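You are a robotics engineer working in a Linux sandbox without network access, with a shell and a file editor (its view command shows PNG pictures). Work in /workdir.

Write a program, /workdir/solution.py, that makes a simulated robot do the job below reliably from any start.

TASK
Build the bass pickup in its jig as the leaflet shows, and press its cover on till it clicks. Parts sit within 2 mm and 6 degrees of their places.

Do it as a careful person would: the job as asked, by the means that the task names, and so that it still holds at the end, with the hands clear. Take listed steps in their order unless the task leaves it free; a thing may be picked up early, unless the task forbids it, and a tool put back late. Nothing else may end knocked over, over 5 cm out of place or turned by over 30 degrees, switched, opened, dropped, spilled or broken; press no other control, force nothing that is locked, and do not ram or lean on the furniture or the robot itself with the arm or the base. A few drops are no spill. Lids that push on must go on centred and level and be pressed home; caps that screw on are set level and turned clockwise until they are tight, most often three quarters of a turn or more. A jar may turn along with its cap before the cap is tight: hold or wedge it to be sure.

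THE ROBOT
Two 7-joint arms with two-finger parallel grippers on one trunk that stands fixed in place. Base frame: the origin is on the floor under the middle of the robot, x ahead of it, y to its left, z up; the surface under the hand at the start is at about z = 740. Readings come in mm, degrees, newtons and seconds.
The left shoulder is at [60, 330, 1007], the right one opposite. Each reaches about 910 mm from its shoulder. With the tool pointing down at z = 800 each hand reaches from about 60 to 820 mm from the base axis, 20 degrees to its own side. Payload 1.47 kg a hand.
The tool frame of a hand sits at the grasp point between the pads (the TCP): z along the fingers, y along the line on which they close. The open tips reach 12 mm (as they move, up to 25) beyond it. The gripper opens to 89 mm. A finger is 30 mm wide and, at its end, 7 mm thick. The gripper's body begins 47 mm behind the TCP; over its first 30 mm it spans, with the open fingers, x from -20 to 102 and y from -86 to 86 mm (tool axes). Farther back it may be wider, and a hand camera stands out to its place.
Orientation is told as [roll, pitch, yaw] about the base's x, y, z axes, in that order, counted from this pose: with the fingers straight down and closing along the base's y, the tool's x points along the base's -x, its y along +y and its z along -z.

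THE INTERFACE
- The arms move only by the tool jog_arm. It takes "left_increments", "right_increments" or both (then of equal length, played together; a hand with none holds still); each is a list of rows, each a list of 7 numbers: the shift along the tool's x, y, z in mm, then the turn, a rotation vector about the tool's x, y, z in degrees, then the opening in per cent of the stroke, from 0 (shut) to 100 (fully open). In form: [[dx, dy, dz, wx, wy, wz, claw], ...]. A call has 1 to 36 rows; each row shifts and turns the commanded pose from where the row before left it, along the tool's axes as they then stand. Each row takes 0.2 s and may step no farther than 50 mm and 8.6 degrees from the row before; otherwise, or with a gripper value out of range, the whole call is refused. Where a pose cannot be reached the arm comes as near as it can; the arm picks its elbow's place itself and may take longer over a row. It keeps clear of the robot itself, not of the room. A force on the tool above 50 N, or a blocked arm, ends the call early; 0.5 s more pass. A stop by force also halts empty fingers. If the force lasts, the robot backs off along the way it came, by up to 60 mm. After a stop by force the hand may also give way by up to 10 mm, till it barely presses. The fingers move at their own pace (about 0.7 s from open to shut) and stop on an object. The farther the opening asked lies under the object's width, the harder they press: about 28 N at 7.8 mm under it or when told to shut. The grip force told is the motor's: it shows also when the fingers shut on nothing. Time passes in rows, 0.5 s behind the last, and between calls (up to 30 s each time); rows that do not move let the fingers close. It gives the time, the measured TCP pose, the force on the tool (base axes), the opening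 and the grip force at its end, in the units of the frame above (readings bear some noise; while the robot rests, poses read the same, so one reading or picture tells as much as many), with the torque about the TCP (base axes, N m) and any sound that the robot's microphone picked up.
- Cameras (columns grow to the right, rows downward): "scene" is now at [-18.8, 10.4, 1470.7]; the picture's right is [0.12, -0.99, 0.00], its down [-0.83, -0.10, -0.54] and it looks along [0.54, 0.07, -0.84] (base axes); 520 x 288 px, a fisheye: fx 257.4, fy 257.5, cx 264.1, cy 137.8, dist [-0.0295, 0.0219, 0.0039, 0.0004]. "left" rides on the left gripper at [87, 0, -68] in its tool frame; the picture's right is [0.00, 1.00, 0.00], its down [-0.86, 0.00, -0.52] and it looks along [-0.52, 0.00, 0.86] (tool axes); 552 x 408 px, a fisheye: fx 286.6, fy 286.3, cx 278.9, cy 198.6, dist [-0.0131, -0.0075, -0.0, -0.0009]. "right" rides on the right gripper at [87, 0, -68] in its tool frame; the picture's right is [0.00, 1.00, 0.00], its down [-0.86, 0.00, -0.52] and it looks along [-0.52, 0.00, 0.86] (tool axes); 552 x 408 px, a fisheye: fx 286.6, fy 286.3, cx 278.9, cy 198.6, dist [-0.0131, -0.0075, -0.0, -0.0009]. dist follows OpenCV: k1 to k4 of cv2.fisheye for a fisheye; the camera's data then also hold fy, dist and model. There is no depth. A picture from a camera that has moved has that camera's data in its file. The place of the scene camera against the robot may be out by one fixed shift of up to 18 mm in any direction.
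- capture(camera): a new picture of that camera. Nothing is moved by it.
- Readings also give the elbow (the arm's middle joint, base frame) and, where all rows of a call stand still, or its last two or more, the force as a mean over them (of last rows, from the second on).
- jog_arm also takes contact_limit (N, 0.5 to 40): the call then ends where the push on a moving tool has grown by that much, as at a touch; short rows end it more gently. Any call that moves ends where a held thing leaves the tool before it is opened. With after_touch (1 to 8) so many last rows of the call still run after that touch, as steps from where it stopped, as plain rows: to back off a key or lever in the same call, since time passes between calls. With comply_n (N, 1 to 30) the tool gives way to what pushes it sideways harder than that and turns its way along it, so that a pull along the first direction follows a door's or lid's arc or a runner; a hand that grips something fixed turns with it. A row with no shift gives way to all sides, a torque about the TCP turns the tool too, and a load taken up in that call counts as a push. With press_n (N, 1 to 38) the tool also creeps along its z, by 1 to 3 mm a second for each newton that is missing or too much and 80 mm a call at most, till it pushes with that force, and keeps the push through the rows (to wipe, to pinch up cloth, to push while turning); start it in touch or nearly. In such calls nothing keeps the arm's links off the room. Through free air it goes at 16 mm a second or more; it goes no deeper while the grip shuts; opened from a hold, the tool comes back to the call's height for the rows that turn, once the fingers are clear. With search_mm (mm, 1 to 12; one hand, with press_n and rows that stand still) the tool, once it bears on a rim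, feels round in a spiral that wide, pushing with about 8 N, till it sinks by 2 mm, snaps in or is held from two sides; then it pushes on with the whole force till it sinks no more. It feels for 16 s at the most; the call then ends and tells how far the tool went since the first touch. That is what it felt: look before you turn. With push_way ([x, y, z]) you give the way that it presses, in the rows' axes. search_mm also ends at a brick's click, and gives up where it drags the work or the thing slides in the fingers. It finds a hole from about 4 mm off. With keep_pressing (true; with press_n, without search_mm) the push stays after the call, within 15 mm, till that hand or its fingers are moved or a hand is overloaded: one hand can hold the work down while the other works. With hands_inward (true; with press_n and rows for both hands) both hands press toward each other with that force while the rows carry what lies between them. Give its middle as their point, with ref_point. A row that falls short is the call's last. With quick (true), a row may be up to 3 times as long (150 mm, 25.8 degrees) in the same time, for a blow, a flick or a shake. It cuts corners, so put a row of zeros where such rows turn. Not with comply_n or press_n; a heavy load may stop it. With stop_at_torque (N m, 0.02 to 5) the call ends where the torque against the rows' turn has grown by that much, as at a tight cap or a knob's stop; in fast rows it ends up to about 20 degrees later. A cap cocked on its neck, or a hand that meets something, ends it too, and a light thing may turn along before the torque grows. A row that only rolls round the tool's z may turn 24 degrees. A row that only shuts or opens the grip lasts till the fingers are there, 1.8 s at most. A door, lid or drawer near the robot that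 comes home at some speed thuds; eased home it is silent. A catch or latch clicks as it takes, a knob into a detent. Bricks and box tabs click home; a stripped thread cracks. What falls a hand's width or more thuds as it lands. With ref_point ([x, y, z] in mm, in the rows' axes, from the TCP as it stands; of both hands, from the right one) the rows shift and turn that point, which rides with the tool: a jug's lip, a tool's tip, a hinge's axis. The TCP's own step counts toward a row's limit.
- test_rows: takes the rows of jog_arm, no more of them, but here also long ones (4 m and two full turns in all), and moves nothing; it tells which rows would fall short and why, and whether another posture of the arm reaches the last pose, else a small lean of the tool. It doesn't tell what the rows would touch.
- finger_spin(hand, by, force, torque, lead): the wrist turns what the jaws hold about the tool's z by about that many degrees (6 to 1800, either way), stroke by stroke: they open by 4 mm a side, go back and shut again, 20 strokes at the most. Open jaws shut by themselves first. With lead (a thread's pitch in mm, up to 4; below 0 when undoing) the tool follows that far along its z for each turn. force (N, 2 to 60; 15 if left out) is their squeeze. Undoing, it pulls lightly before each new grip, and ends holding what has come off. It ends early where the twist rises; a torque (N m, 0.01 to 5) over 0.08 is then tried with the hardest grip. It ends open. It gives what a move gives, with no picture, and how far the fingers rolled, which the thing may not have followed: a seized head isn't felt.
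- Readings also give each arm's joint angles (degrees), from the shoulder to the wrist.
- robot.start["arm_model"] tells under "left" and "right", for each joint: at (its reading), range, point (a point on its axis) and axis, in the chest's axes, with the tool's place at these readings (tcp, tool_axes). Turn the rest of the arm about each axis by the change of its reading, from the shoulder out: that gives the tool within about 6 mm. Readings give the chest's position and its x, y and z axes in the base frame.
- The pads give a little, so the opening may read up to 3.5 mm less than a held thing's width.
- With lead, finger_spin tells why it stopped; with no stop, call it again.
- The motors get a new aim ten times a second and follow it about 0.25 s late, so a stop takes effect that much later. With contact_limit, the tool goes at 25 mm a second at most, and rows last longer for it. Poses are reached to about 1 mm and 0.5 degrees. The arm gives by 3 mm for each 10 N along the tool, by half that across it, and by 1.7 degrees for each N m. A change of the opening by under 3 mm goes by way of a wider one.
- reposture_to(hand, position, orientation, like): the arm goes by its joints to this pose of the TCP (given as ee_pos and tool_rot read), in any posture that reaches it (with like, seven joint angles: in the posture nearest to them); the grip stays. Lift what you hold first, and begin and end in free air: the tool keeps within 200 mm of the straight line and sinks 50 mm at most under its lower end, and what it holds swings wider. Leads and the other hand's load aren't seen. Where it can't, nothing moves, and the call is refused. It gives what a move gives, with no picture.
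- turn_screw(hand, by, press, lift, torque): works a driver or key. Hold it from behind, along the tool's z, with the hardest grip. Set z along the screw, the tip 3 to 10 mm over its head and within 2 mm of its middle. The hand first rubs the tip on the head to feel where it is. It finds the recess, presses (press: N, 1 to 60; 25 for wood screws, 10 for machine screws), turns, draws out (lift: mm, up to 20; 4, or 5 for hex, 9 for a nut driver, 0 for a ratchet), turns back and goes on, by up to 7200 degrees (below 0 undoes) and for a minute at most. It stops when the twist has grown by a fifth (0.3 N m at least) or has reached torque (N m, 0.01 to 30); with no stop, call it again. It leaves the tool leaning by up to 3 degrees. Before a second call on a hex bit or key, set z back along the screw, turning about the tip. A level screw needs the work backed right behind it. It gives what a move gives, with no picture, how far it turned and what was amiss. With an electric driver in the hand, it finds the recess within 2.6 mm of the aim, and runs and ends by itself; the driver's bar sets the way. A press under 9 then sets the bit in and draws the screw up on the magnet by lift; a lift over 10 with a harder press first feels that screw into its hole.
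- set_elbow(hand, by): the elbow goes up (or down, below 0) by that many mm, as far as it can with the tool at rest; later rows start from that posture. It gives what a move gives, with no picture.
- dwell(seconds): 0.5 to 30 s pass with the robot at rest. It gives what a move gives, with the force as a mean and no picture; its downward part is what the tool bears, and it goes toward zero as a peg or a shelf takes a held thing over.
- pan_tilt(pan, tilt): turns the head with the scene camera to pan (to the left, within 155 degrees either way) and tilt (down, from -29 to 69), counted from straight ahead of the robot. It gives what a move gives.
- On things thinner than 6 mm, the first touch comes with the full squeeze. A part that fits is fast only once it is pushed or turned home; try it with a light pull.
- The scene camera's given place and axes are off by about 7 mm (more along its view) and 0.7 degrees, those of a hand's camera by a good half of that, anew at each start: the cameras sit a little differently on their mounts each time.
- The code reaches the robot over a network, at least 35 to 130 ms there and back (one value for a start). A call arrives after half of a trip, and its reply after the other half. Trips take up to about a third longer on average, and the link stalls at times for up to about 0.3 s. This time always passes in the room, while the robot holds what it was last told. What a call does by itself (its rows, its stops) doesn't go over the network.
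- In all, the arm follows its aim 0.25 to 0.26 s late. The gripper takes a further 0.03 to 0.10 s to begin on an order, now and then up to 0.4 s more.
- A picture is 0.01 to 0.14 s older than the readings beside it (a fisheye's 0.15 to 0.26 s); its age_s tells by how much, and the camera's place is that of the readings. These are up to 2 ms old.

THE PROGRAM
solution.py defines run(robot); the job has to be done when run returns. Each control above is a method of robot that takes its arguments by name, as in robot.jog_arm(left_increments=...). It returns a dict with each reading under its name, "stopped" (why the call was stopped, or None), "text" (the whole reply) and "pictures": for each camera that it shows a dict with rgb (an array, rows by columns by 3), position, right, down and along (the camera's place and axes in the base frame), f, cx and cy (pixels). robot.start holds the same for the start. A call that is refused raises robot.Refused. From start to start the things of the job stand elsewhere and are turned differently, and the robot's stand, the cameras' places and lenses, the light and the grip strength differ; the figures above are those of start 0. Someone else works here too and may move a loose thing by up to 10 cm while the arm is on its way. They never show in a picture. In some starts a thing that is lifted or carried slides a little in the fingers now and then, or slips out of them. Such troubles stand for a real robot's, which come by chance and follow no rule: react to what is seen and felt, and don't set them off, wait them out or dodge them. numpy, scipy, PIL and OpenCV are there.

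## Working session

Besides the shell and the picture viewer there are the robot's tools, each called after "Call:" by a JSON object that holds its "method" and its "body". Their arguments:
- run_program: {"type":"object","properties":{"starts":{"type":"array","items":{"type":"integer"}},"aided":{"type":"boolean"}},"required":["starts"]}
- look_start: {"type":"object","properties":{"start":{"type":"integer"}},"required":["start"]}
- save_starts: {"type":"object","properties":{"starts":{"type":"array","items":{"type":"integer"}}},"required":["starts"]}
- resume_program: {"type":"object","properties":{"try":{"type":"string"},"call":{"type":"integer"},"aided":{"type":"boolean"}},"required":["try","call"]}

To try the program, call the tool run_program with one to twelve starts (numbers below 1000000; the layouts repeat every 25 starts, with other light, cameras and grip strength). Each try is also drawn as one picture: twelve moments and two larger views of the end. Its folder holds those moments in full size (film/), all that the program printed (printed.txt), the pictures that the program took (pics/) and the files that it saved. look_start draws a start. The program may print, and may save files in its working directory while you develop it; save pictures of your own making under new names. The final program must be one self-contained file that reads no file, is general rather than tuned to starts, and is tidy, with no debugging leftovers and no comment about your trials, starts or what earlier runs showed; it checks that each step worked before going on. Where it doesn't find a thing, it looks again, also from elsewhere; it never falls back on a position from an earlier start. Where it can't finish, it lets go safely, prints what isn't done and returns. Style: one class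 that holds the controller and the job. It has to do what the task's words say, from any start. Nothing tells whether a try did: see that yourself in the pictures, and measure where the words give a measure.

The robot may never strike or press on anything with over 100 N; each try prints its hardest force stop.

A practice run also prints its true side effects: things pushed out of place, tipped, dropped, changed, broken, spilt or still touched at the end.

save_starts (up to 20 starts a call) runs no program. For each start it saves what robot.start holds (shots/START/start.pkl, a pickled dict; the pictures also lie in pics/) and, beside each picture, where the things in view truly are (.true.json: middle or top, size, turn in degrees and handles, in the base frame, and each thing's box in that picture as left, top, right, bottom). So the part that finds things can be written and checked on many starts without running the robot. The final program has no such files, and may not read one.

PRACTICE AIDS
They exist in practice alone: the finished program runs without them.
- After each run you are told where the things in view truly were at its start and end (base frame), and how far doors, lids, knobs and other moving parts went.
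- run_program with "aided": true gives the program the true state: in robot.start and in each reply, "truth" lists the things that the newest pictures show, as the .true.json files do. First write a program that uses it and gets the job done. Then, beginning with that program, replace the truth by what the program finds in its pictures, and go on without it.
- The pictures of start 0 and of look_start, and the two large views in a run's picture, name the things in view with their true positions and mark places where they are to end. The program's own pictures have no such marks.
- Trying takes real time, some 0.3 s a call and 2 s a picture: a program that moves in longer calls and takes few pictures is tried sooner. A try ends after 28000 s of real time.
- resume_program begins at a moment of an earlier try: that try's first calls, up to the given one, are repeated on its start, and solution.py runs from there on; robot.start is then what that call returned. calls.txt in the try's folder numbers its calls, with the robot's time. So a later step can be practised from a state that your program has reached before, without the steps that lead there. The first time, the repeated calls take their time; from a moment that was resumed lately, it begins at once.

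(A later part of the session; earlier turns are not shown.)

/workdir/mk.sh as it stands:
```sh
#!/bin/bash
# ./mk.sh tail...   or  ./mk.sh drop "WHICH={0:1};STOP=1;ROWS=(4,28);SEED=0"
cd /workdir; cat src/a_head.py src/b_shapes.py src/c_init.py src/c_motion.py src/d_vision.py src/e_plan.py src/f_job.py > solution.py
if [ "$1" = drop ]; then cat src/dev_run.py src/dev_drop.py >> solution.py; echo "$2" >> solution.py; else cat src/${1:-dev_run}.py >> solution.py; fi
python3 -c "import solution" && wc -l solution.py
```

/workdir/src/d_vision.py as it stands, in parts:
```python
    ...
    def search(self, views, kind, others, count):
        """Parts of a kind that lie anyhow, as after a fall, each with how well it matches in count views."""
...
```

```bash
cd /workdir; ./mk.sh final; awk 'length>120' solution.py | wc -l; python3 -m pyflakes solution.py 2>&1 | head; python3 - <<'E'
import re,ast
s=open('/workdir/solution.py').read();t=ast.parse(s)
names=[n.name for n in ast.walk(t) if isinstance(n,(ast.FunctionDef,ast.ClassDef))]+[x.id for n in t.body if isinstance(n,ast.Assign) for tg in n.targets for x in ast.walk(tg) if isinstance(x,ast.Name)]+[(a.asname or a.name) for n in t.body if isinstance(n,(ast.Import,ast.ImportFrom)) for a in n.names]
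print('unused',[n for n in names if len(re.findall(r'\b'+n+r'\b',s))<2])
print([l for l in s.splitlines() if re.search(r'truth|open\(|pickle|trial|start \d|sleep',l)])
E
sed -n 1,150p src/b_shapes.py; cat src/d_vision.py src/final.py
```

```text
1390 solution.py
0
python3.13: No module named pyflakes
unused ['__init__']
[]
# An edge model has a row for each edge point: place, normal, tangent, the change of colour along the
# normal (brighter, bluer, less grey), and the range of the cosine between normal and viewer in which it shows.
ALWAYS, NEVER, OUTLINE, FLANK, NEAR, FRONT = (-2, 2), (0, 0), (-2, -.02), (-.13, .13), (-.02, 2), (.35, 2)
BRIGHTER, BLUER, TINTED = np.eye(3)
OFF_BAR = BRIGHTER + .6 * TINTED
COLOUR_AXES = np.array([[.35, .45, .2], [-1, 0, 1]])
POLE_GRID = [(x, y) for y in (11.5, -11.5) for x in (-28.5, -9.5, 9.5, 28.5)]


def line(a, b, normal, colour, shows=ALWAYS, spacing=2.5):
    length = norm(np.subtract(b, a))
    points = np.linspace(a, b, int(length / spacing) + 2)
    return np.c_[points, np.tile(np.r_[normal, np.subtract(b, a) / length, colour, shows], (len(points), 1))]


def rectangle(length, width, z, colour, shows=ALWAYS, x=0., y=0., corner=2.):
    a, b = length / 2, width / 2
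    return np.vstack([side for s in (-1, 1) for side in (
        line((x + corner - a, y + s * b, z), (x + a - corner, y + s * b, z), (0, s, 0), colour, shows),
        line((x + s * a, y + corner - b, z), (x + s * a, y + b - corner, z), (s, 0, 0), colour, shows, 1.5))])


def ring(x, y, z, radius, colour, shows=ALWAYS, count=16, arc=(0, 360)):
    angles = np.radians(np.interp(np.arange(count) + .5, (0, count), arc))
    normals = np.c_[np.cos(angles), np.sin(angles), 0 * angles]
    return np.c_[normals * radius + (x, y, z), normals, np.cross((0, 0, 1), normals),
                 np.tile(np.r_[colour, shows], (count, 1))]


def flanks(x, y, heights, radius, colour):
    edges = np.vstack([ring(x, y, z, radius, colour, FLANK, 24) for z in heights])
    edges[:, 6:9] = 0, 0, 1
    return edges


def shape(size, face, warmth, least, *edges, yaws=range(0, 180, 5), spread=STANDING):
    """A thing is sought at the given yaws by the edges at the height face, and must score at least least.

    warmth is how much warmer than the table's that face's colour is. Edges that never show mark obstacles.
    """
    edges = np.vstack(edges)
    top = list(product(*[np.arange(5 - side / 2, side / 2 - 3, 5) for side in size[:2]], [face]))
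    return Record(size=np.array(size), face=face, warmth=warmth, least=least, yaws=yaws, spread=spread,
                  corners=np.array(list(product((-.5, .5), (-.5, .5), (0, 1)))) * size,
                  solid=np.vstack([edges[:, :3], *top]), edges=edges[edges[:, -2] < edges[:, -1]])


COPPER, WOOD, CREAM, GREY = 2.4, 2.15, 1.3, .83
CIRCLE = ring(0, 0, 0, 1, BLUER, count=24)[:, :2]
POSTS = list(product((-38.5, 38.5), (-11.5, 11.5)))
SHAPES = {
    "jig": shape(
        (150, 100, 3), 3, None, .45,
        rectangle(93.7, 49.5, 3, BRIGHTER),
        rectangle(72.2, 14, 3.3, -.6 * BRIGHTER - .8 * BLUER, y=-43.3),
        rectangle(149.7, 99.7, 2.5, BLUER, OUTLINE, y=-6.1, corner=7),
        rectangle(150, 100, 3, BLUER, NEVER, y=-6), yaws=range(-132, -47, 4), spread=(12, 12, 5, 1, 1, 8)),
    "leaflet": shape(
        (420, 0, 265), 0, None, .2,
        line((-207, 0, 0), (207, 0, 0), (0, -1, 0), BLUER - BRIGHTER, spacing=5),
        *[line((s * 210, 1, 2), (s * 210, 38, 82), (s, 0, 0), BLUER - BRIGHTER) for s in (-1, 1)],
        *[line((-215, .46 * z - 6, z), (215, .46 * z - 6, z), (0, -1, 0), BLUER, NEVER, 12) for z in range(0, 270, 15)],
        yaws=range(-120, -59, 2), spread=(16, 16, .4, .4, .4, 12)),
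    "holder": shape((150, 76, 14), 14, WOOD, .55, rectangle(149.5, 75.5, 14, BLUER, OUTLINE, corner=5)),
    "rest": shape(
        (96, 44, 14), 4, WOOD, .65,
        rectangle(95.7, 43.7, 4.5, BLUER, OUTLINE, corner=4),
        *[rectangle(7, 30, 14, BLUER, NEVER, x=x) for x in (-21, 21)]),
    "baseplate": shape(
        (92, 48, 21), 5, GREY, .38,
        *[ring(x, y, 5, 5.45, BRIGHTER, count=13, arc=np.sign(y) * np.array((-55, 235))) for x, y in POLE_GRID],
        *[line((x - 4, s * 6.1, 5), (x + 4, s * 6.1, 5), (0, s, 0), BRIGHTER) for x in (-19, 0, 19) for s in (-1, 1)],
        *[line((s * 34.8, -4, 5), (s * 34.8, 4, 5), (s, 0, 0), BRIGHTER, spacing=1.2) for s in (-1, 1)],
        *[line((-41, s * 23.4, 7.7), (41, s * 23.4, 7.7), (0, s, 0), BLUER, OUTLINE) for s in (-1, 1)],
        *[line((s * 45.7, -16, 5), (s * 45.7, 16, 5), (s, 0, 0), BLUER, OUTLINE) for s in (-1, 1)],
        *[flanks(x, y, range(9, 19, 2), 2.1, BLUER) for x, y in POSTS],
        *[ring(x, y, 21, 1.5, BLUER, NEVER, 4) for x, y in POSTS], rectangle(92, 48, 8, BLUER, NEVER)),
    "bar": shape(
        (68, 11, 6), 6, GREY, .45,
        rectangle(68, 11.2, 6, OFF_BAR, OUTLINE, corner=1.5), rectangle(68, 11.2, .3, OFF_BAR, NEAR, corner=1.5)),
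    "fallen bar": shape(
        (68, 6, 11), 11, GREY, .45,
        rectangle(68, 6.2, 11, OFF_BAR, OUTLINE, corner=1), rectangle(68, 6.2, .3, OFF_BAR, NEAR, corner=1)),
    "fallen coil": shape(
        (86, 13, 22), 22, COPPER, .45,
        *[line((-31, s * 4.7, z), (31, s * 4.7, z), (0, s, 0), -BRIGHTER, shows)
          for s in (-1, 1) for z, shows in ((21, OUTLINE), (22, NEAR))],
        *[line((32 * np.sign(x) + 10 * x, -3, 11 + 10 * z), (32 * np.sign(x) + 10 * x, 3, 11 + 10 * z), (x, 0, z),
               .5 * BLUER, FLANK, 1.5) for x, z in CIRCLE],
        rectangle(86, 13, 20, BLUER, NEVER)),
    "coil": shape(
        (86, 22, 13), 13, GREY, .36,
        *[ring(x, 0, 13, 5.05, BRIGHTER) for x, _ in POLE_GRID[:4]],
        *[ring(x, 0, 13, 2.1, BRIGHTER, count=8) for x in (-38.5, 38.5)],
        *[line((-31, s * 11, 13), (31, s * 11, 13), (0, s, 0), .6 * (BLUER + BRIGHTER), OUTLINE) for s in (-1, 1)],
        *[ring(s * 32, 0, 13, 11, .6 * (BLUER + BRIGHTER), OUTLINE, 12, (-90 * s, 180 - 90 * s)) for s in (-1, 1)]),
    "pole": shape(
        (9.5, 9.5, 24), 24, GREY, .5,
        ring(0, 0, 23.8, 3.75, -BRIGHTER, count=24), ring(0, 0, 23.5, 4.75, BRIGHTER, NEVER),
        flanks(0, 0, range(3, 18, 3), 4.8, BRIGHTER), ring(0, 0, .8, 4.7, BRIGHTER, FRONT, 24), yaws=[0]),
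    "fallen pole": shape(
        (24, 9.5, 9.5), 7, GREY, .5,
        rectangle(23, 4.6, 7, -BRIGHTER, corner=1), rectangle(24, 9.5, 5, BLUER, NEVER, corner=0),
        rectangle(24, 2, 9.5, BLUER, NEVER, corner=0)),
    "cover": shape(
        (97, 53, 20), 20, CREAM, .5,
        *[ring(x, y, 20, 5.25, BRIGHTER) for x, y in POLE_GRID],
        rectangle(97, 53, 19.7, -BRIGHTER, OUTLINE, corner=6), rectangle(97, 53, 20, BRIGHTER, NEVER)),
}
# The edges that show away from the table: in the fingers, and in the jig.
HELD = {kind: model.edges[(model.edges[:, -1] > 0) | (model.edges[:, 10] <= 0)] for kind, model in SHAPES.items()}
SEATED = dict(HELD, pole=ring(0, 0, 23.8, 3.75, -BRIGHTER, count=24))
HELD["pole"] = np.vstack([ring(0, 0, .8, 4.7, BRIGHTER, FRONT, 48), flanks(0, 0, range(2, 5), 4.75, BRIGHTER)])
HELD["bar"] = np.vstack([
    line((s * 34, -4, z), (s * 34, 4, z), (s, 0, 0), colour, shows, .8) for s in (-1, 1)
    for z, colour, shows in ((6, BRIGHTER, OUTLINE), (6, -BRIGHTER, FRONT), (.3, BRIGHTER, FRONT))])
SEATED["bar"] = np.vstack([rectangle(68, 11.2, 6, OFF_BAR, OUTLINE, corner=1.5),
                           rectangle(69, 12, 3, BRIGHTER, NEAR, corner=1.5)])
# The ways that a part may look from close by: a pole's top may mirror the dark gripper and its foot may be hidden.
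LOOKS = {kind: [model.edges, SEATED[kind]] for kind, model in SHAPES.items()}
LOOKS["pole"].insert(1, np.vstack([ring(0, 0, 23.5, 4.4, BLUER, count=24), SHAPES["pole"].edges[24:]]))
LOOKS["fallen pole"] = [np.vstack(
    [line((-10, 4.6 * y, 4.75 + 4.6 * z), (10, 4.6 * y, 4.75 + 4.6 * z), (0, y, z), colour, FLANK) for y, z in CIRCLE]
    + [line((s * 11.8, -2.5, 8.7), (s * 11.8, 2.5, 8.7), (s, 0, 0), .6 * (TINTED - BRIGHTER), spacing=1.2)
       for s in (-1, 1)]) for colour in (TINTED, .4 * TINTED - BRIGHTER)]
# The outlines by which a part that may lie anyhow is sought: a fallen pole gleams, or is bright on a coil.
HINTS = {kind: [edges] for kind, edges in SEATED.items()}
HINTS["fallen pole"].append(rectangle(24, 9.5, 5, .4 * TINTED - BRIGHTER, corner=1))
# How well the rough pose of a part that may lie anyhow is known.
ASTRAY = {kind: (4, 4, 8, .1, .1, 6) if "fallen" in kind else (4, 4, 8, 6, 6, 4) for kind in SHAPES}
ASTRAY.update({"pole": (3, 3, 8, .1, .1, .1), "bar": (4, 4, 8, .1, 6, 4), "fallen pole": (4, 4, 8, .1, 6, 6)})


def handling(tips, entry=0, caught=0, sunk=0, floor=0, shifts=(0, 9, -9, 18, -18), leans=(0, 8, 15, 22, 30),
             across=(0,), turns=(0, 180)):
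    """The fingertips grip tips over a part's underside: shifted off its middle, leaning, and across it at a yaw.

    Coming down into the jig it may first touch at the height entry; under caught it can no longer stray,
    and under sunk it is surely in. The fingers go no lower than floor. After any of turns it is the same.
    """
    return Record(tips=tips, entry=entry, caught=caught, sunk=sunk, floor=floor, shifts=shifts, leans=leans,
                  across=across, turns=[frame(yaw=turn) for turn in turns])


PARTS = {
    "baseplate": handling((3.2, 4.5), 3, 2.3, 1.6),
    "bar": handling((1.7,), 5, 5, 4.2, shifts=(0, 9, -9, 14, -14, 20, -20), across=(0, 90)),
    "coil": handling((6, 8.5), 21, 18.5, 17.5),
    "pole": handling((15, 17), 21, 17.5, 15, 27, (0, 5, -5, 9, -9, 12, -12), (0, 10, 20, 28, 40, 50),
                     turns=range(0, 360, 15)),
    # ------------------------------------------------------------------ seeing

    def look(self, hand):
        self.call("dwell", seconds=.5)
        return self.view(hand, self.robot.capture(camera=hand)["pictures"][hand], self.pose(hand), self.opening(hand))

    def view(self, hand, picture, pose, opening):
        light = ((picture["rgb"] / 255.) ** 2.2).astype("f4")
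        return Record(hand=hand, lens=picture, tool=pose, opening=opening, light=light,
                      table_blue=np.percentile(np.log(light[::4, ::4] + .004) @ COLOUR_AXES[1], 92))

    def camera(self, view):
        return view.tool @ self.mount[view.hand]

    def project(self, view, points):
        """Pixels of points that are given in the camera's frame."""
        lens = view.lens
        radius = np.hypot(points[..., 0], points[..., 1]) + 1e-9
        angle = np.arctan2(radius, points[..., 2])
        scale = angle * np.polyval([*lens["dist"][::-1], 1], np.minimum(angle, 1.3) ** 2) / radius
        return points[..., :2] * scale[..., None] * (lens["f"], lens["fy"]) + (lens["cx"], lens["cy"])

    def in_sight(self, view, points):
        """Which points (camera frame) lie in the picture, and neither behind the gripper nor the jig nor the coils."""
        pixels, size = self.project(view, points), np.array(view.light.shape[1::-1])
        seen = (abs(pixels - size / 2) < size / 2 - 5).all(-1) & (norm(pixels - size / 2, axis=-1) < .52 * size[0])
        mount = self.mount[view.hand]
        rays = points @ mount[:3, :3].T
        seen &= rays[..., 2] > -.4 * rays[..., 0]
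        gap, tip = view.opening / 2, fingertip(view.opening)
        for side in (-1, 1):
            for corners in (((-17, gap + .5, -70), (17, gap + 17, tip + 2)), ((-25, gap, -70), (25, 90, tip - 36))):
                seen &= passes(mount, points, np.multiply(corners, (1, side, 1)))
        if self.jig:
            eye = inv(self.jig[view.hand]) @ self.camera(view)
            seen &= passes(eye, points, [(-75, -56, -30), (75, 44, 3)]) | (apply(eye, points)[..., 2] > -5)
            if len(self.built) > 3:
                seen &= passes(eye, points, [(-39, -22, 3), (39, 22, 20)])
        return seen

    def trace(self, view, edges, pose, reach):
        """Seeks each edge point of a model across its edge, within reach pixels.

        Returns the points that should show (own and camera frame), how their pixels move across the edge
        with a shift in the camera's frame, and how far off the edges were found (nan: not found).
        """
        relative = inv(self.camera(view)) @ pose
        toward = (inv(relative)[:3, 3] - edges[:, :3]) * (1, 1, edges[:, 5].any())
        facing = (toward * edges[:, 3:6]).sum(1) / norm(toward, axis=1)
        points = apply(relative, edges[:, :3])
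        steep = norm(np.cross(edges[:, 6:9] @ relative[:3, :3].T, points), axis=1) > .2 * norm(points, axis=1)
        shown = (facing > edges[:, -2]) & (facing < edges[:, -1]) & steep & self.in_sight(view, points)
        edges, points = edges[shown], points[shown]
        if not shown.any():
            return points, points, points, np.zeros(0)
        pixels = self.project(view, points)
        slopes = (self.project(view, points[:, None] + .01 * np.eye(3)) - pixels[:, None]) / .01
        outward, along = (np.einsum("nk,nkp->np", edges[:, i:i + 3] @ relative[:3, :3].T, slopes) for i in (3, 6))
        along /= norm(along, axis=1, keepdims=True)
        across = along[:, ::-1] * (-1, 1)
        across *= np.sign((across * outward).sum(1, keepdims=True))
        steps = np.arange(-reach - 2, reach + 2.1, .25)
        probes = (pixels[:, None] + steps[:, None] * across[:, None])
        profile = sum(cv2.remap(view.light, (probes + side * along[:, None]).astype("f4"), None, cv2.INTER_CUBIC)
                      for side in (-.7, 0, .7)) / 3
        tint = abs(view.table_blue - np.log(profile.clip(0) + .004) @ COLOUR_AXES[1] - GREY)
        profile = np.dstack([profile / (profile.mean(1, keepdims=True) + .004) @ COLOUR_AXES.T, tint])
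        rise = 4 * gaussian_filter1d((profile * edges[:, None, 9:12]).sum(2), 2, order=1)
        peaks = (rise > np.roll(rise, 1, 1)) & (rise >= np.roll(rise, -1, 1)) & (abs(steps) <= reach)
        best = np.argmax(peaks * rise * (1 - .5 * (steps / reach) ** 2), 1).clip(1, len(steps) - 2)
        before, peak, after = (rise[np.arange(len(best)), best + i] for i in (-1, 0, 1))
        offset = steps[best] + .125 * (before - after) / np.minimum(before - 2 * peak + after, -1e-9)
        offset[(peak < .025) | (abs(offset) > reach)] = np.nan
        return edges[:, :3], points, np.einsum("nkp,np->nk", slopes, across), offset

    def fit(self, views, edges, guess, spread, reaches=(6, 4, 2.5, 1.5, 1.5), calibrate=False):
        """The pose at which a thing's edges match the views, and the share of its edges that do.

        spread tells how far it may be from guess (3 shifts, 3 turns, in its own frame).
        With calibrate, the camera's mount is fitted too.
        """
        hand, pose = views[0].hand, guess
        units = np.tile([1] * 3 + [np.pi / 180] * 3, 2)
        spread = np.r_[spread, (4, 4, 4, 1, 1, 1) if calibrate else (1e-6,) * 6] * units
        mount = self.mount[hand]
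        for reach in reaches:
            rows, offsets = [], []
            for view in views:
                own, points, slope, offset = self.trace(view, edges, pose, reach)
                turned = slope @ (inv(self.camera(view)) @ pose)[:3, :3]
                rows.append(np.c_[turned, np.cross(own, turned), -slope, -np.cross(points, slope)] * spread)
                offsets.append(offset)
            rows, offsets = np.vstack(rows), np.concatenate(offsets)
            found = np.isfinite(offsets)
            rows, change = rows[found], np.zeros(12)
            strayed = np.r_[untwist(inv(guess) @ pose), untwist(inv(mount) @ self.mount[hand])] / spread
            for scale in (reach, reach / 3, reach / 5, reach / 5):
                weighted = rows.T * 2 / (1 + ((offsets[found] - rows @ change) / scale) ** 2)
                change = np.linalg.solve(weighted @ rows + np.eye(12), weighted @ offsets[found] - strayed)
            pose = pose @ twist((change * spread)[:6])
            if calibrate:
                self.mount[hand] = self.mount[hand] @ twist((change * spread)[6:])
        near = np.maximum(.6, .4 * norm(rows[:, :3] / spread[:3], axis=1))
        return pose, (abs(offsets[found] - rows @ change) < near).sum() / max(len(offsets), 20)

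    def slopes(self, views, corner, cell, size, z):
        """A map of the plane at height z, merged from the views: where and which way its colours change."""
        spots = np.meshgrid(*[low + cell * (np.arange(count // 4) * 4 + 1.5) for low, count in zip(corner, size)], [z])
        spots = np.stack(spots, -1)[:, :, 0]
        field, weights = np.zeros((6, size[1], size[0]), "f4"), .01
        for view in views:
            points = apply(inv(self.camera(view)), spots)
            weight = self.in_sight(view, points) * np.exp(-(norm(spots - self.camera(view)[:3, 3], axis=-1) ** 2
                                                            - (self.camera(view)[2, 3] - z) ** 2) / 130 ** 2)
            weight, pixels = (cv2.resize(a.astype("f4"), size) for a in (weight, self.project(view, points)))
            light = cv2.GaussianBlur(view.light, (0, 0), .5 * cell)
            colours = np.log(cv2.remap(light, pixels, None, cv2.INTER_LINEAR) + .004) @ COLOUR_AXES.T.astype("f4")
            tint = abs(view.table_blue - colours[..., 1] - GREY).astype("f4")
            for i, colour in enumerate((colours[..., 0], colours[..., 1], tint)):
                dx, dy = (cv2.Sobel(colour, -1, *way, scale=1 / 8) for way in ((1, 0), (0, 1)))
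                field[2 * i:2 * i + 2] += np.array([dx, dy]) * (weight / np.sqrt(dx * dx + dy * dy + .008))
            weights = weights + weight
        return field / weights

    def seek(self, views, kind, edges, foot):
        """Rough poses, best first, of things of a kind that stand at the height foot."""
        model = SHAPES[kind]
        nadirs = np.array([self.camera(view)[:2, 3] for view in views])
        cell, corner = max(1.5, model.size[0] / 50), nadirs.min(0) - 200
        width, height = (4 * int(extent / cell / 4) for extent in nadirs.max(0) + 200 - corner)
        edges = edges[abs(edges[:, 2] - model.face) < 3]
        half = int(norm(edges[:, :2], axis=1).max() / cell) + 1
        field = self.slopes(views, corner, cell, (width, height), foot + model.face)
        field = np.pad(field, [(0, 0), (half, half), (half, half)])
        edges = edges[::1 + len(edges) // 90]
        best, yaws = np.zeros((2, height, width), "f4")
        for yaw in model.yaws:
            turn, score = frame(yaw=yaw)[:2, :2].T, np.zeros_like(best)
            places = np.round(edges[:, :2] @ turn / cell).astype(int) + half
            shares = (edges[:, 9:12, None] * (edges[:, 3:5] @ turn)[:, None]).reshape(-1, 6) / abs(edges[:, 9:12]).sum()
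            for i, channel in np.argwhere(shares):
                x, y = places[i]
                cv2.scaleAdd(field[channel, y:y + height, x:x + width], shares[i, channel], score, score)
            yaws[score > best], best = yaw, np.maximum(best, score)
        peaks = np.argwhere((best == cv2.dilate(best, np.ones((9, 9)))) & (best > .25))
        return [(frame((*(corner + cell * np.array([x, y])), foot), yaws[y, x]), best[y, x])
                for y, x in sorted(peaks, key=lambda peak: -best[tuple(peak)])]

    def colours(self, view, points):
        """The logarithm of the colour at some points."""
        pixels = self.project(view, apply(inv(self.camera(view)), points)).astype("f4")
        return np.log(cv2.remap(view.light, pixels[None], None, cv2.INTER_LINEAR)[0] + .004)

    def warmth(self, view, points):
        """How much warmer than the table's the colour at some points is."""
        return view.table_blue - self.colours(view, points) @ COLOUR_AXES[1]

    def showing(self, views, pose, count=2):
        """The views that show a place best."""
        views = [view for view in views if self.in_sight(view, apply(inv(self.camera(view)), pose[:3, 3]))]
        return sorted(views, key=lambda view: apart(self.camera(view), pose))[:count]

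    def has_colour(self, view, item):
        model = SHAPES[item.kind]
        face = [(x * model.size[0], y * model.size[1], model.face) for x in (-.22, 0, .22) for y in (-.3, .3)]
        return (abs(self.warmth(view, apply(item.pose, face)) - model.warmth) < .4).mean() >= .5

    def looks_like(self, view, item):
        """Whether a part has its colour; the bar must also be dark, and a fallen pole gleam from end to end."""
        def brightness(points):
            return self.colours(view, apply(item.pose, points)) @ COLOUR_AXES[0]

        if item.kind == "fallen pole":
            ray = apply(inv(item.pose), self.camera(view)[:3, 3])
            ray /= norm(ray[1:])
            across, crest = np.array([0, ray[2], -ray[1]]), ray * (0, 4.5, 4.5) + (0, 0, 4.75)
            points = [crest + (x, 0, 0) + y * across
                      for x in (-16, -8, -4, 0, 4, 8, 16) for y in (-7, -4, -2, -1, 0, 1, 2, 4, 7)]
            bright = brightness(points).reshape(7, 9)
            gleam, sides = bright[:, 2:-2].max(1), np.c_[bright[:, :2].min(1), bright[:, -2:].min(1)]
            grey = abs(self.warmth(view, apply(item.pose, points)) - GREY).reshape(7, 9)[:, 2:-2] < .4
            return (grey[1:-1].mean() > .8 and np.ptp(gleam[1:-1]) < .6
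                    and np.median((gleam[:, None] - sides)[1:-1], 0).min() > .3
                    and all(gleam[i] < gleam[3] - .5 or grey[i].mean() < .5 for i in (0, -1)))
        model = SHAPES[item.kind]
        top = np.array([(x, y * model.size[1], model.face) for x in range(-28, 29, 7) for y in (-.2, 0, .2)])
        if item.kind == "fallen coil":
            return np.median(self.warmth(view, apply(item.pose, top))) > COPPER
        if "bar" in item.kind:
            top = top[self.in_sight(view, apply(inv(self.camera(view)) @ item.pose, top))]
            dark = np.median(brightness(rectangle(80, 37, 3, BRIGHTER)[:, :3])) - .5
            return len(top) > 12 and (
                (brightness(top) < dark) & (abs(self.warmth(view, apply(item.pose, top)) - GREY) < .3)).mean() > .8
        return self.has_colour(view, item)

    def stands_free(self, view, item):
        """Whether enough table shows round a thing of a plain shape to tell it from a shadow or a glint."""
        around = rectangle(*SHAPES[item.kind].size[:2] + 14, 0, BLUER)[:, :3]
        return (self.warmth(view, apply(item.pose, around)) < .35).mean() >= {"pole": .2, "bar": .7}.get(item.kind, 0)

    def find(self, views, kind, count, others, foot, on=None):
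        """Up to count things of a kind that stand at the height foot, clear of the others and perhaps on a thing."""
        found, model = [], SHAPES[kind]
        places = ((pose, score) for pose, score in self.seek(views, kind, model.edges, foot)
                  if all(beside(other, pose[:3, 3]) > 2 for other in found + others)
                  and (not on or beside(on, pose[:3, 3]) < 2)
                  and (not self.jig or abs(pose[1, 3] - self.jig["left"][1, 3]) < BENCH))
        for pose, score in islice(places, count + 12):
            near = [views] if kind == "leaflet" else [[view] for view in self.showing(views, raised(pose, model.face))]
            for shown in near:
                fitted, match = self.fit(shown, model.edges, pose, model.spread)
                item = thing(kind, fitted)
                if match * score > model.least and (not model.warmth or self.has_colour(shown[0], item)
                                                    and (on or self.stands_free(shown[0], item))):
                    found.append(thing(kind, level(fitted)))
                    break
            if len(found) == count:
                break
        return found

    def rests(self, item, others):
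        """Whether a part could lie as it seems to: neither inside of the other things nor afloat over them."""
        table, points = self.table("left"), points_of(others)
        under = [face_of(other)[2, 3] - 3 * (other.kind in ("jig", "baseplate")) for other in others
                 if beside(other, item.pose[:3, 3]) < -3 and item.kind != "cover"
                 and not (item.kind == "pole" and other.kind in ("coil", "pole"))]
        support = points[beside(item, points) < 3, 2].max(initial=table)
        return (item.pose[2, 2] > .6 and item.pose[2, 3] > max(under + [table - 2]) - 2.5
                and table - 4 < corners_of(item)[:, 2].min() < support + 4)

    def search(self, views, kind, others, count):
        """Parts of a kind that lie anyhow, as after a fall, each with how well it matches in count views."""
        twins = [face_of(other)[:3, 3] for other in others if other.kind in kind]
        face, spread, places, found = frame((0, 0, SHAPES[kind].face)), ASTRAY[kind], [], []
        looks = LOOKS[kind] if kind in ("bar", "fallen pole") else LOOKS[kind][-1:]
        for view, dz, hint in product(views, (0, 10, 20, 30, 40), HINTS[kind]):
            eye = self.camera(view)[:3, 3]
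            for pose, score in self.seek([view], kind, hint, self.table(view.hand) + dz)[:20]:
                ray = (pose @ face)[:3, 3] - eye
                if (all(norm(np.cross(ray, twin - eye)) > 7 * norm(ray) for twin in twins)
                        and self.looks_like(view, thing(kind, pose))):
                    places.append((score - min(apart(pose, self.lost), 200) / 1000, view, pose))
        slants = [(0, 0)] + [(0, -15), (0, 15)] * (spread[3] > 5) + [(-15, 0), (15, 0)] * (spread[4] > 5)
        for score, view, pose in sorted(places, key=lambda place: -place[0])[:30]:
            shown = self.showing([other for other in views if other.hand == view.hand], pose @ face, count)
            for edges, slant in product(looks, slants * (len(shown) > 1)):
                guess = self.fit([view], edges, pose @ face @ frame((0, 0, 0), 0, *slant) @ inv(face), spread)[0]
                fitted, match = self.fit(shown, edges, guess, spread, (8, 6, 4, 2.5, 1.5, 1.5))
                item = thing(kind, fitted, astray=True)
                if (match > (.62 if kind == "pole" else .45) and self.rests(item, others)
                        and sum(self.looks_like(other, item) for other in shown) >= max(2, len(shown) / 2)):
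                    found.append((match, item))
        return found



def run(robot):
    PickupBuilder(robot).run()
```

```bash
cd /workdir; cp solution.py final_v2.py; ls runs | sed 's/.*start//' | sort -n | uniq | tail -5; ls shots | sort -n | tail -3
```

```text
221
222
223
230
232
21
22
23
```

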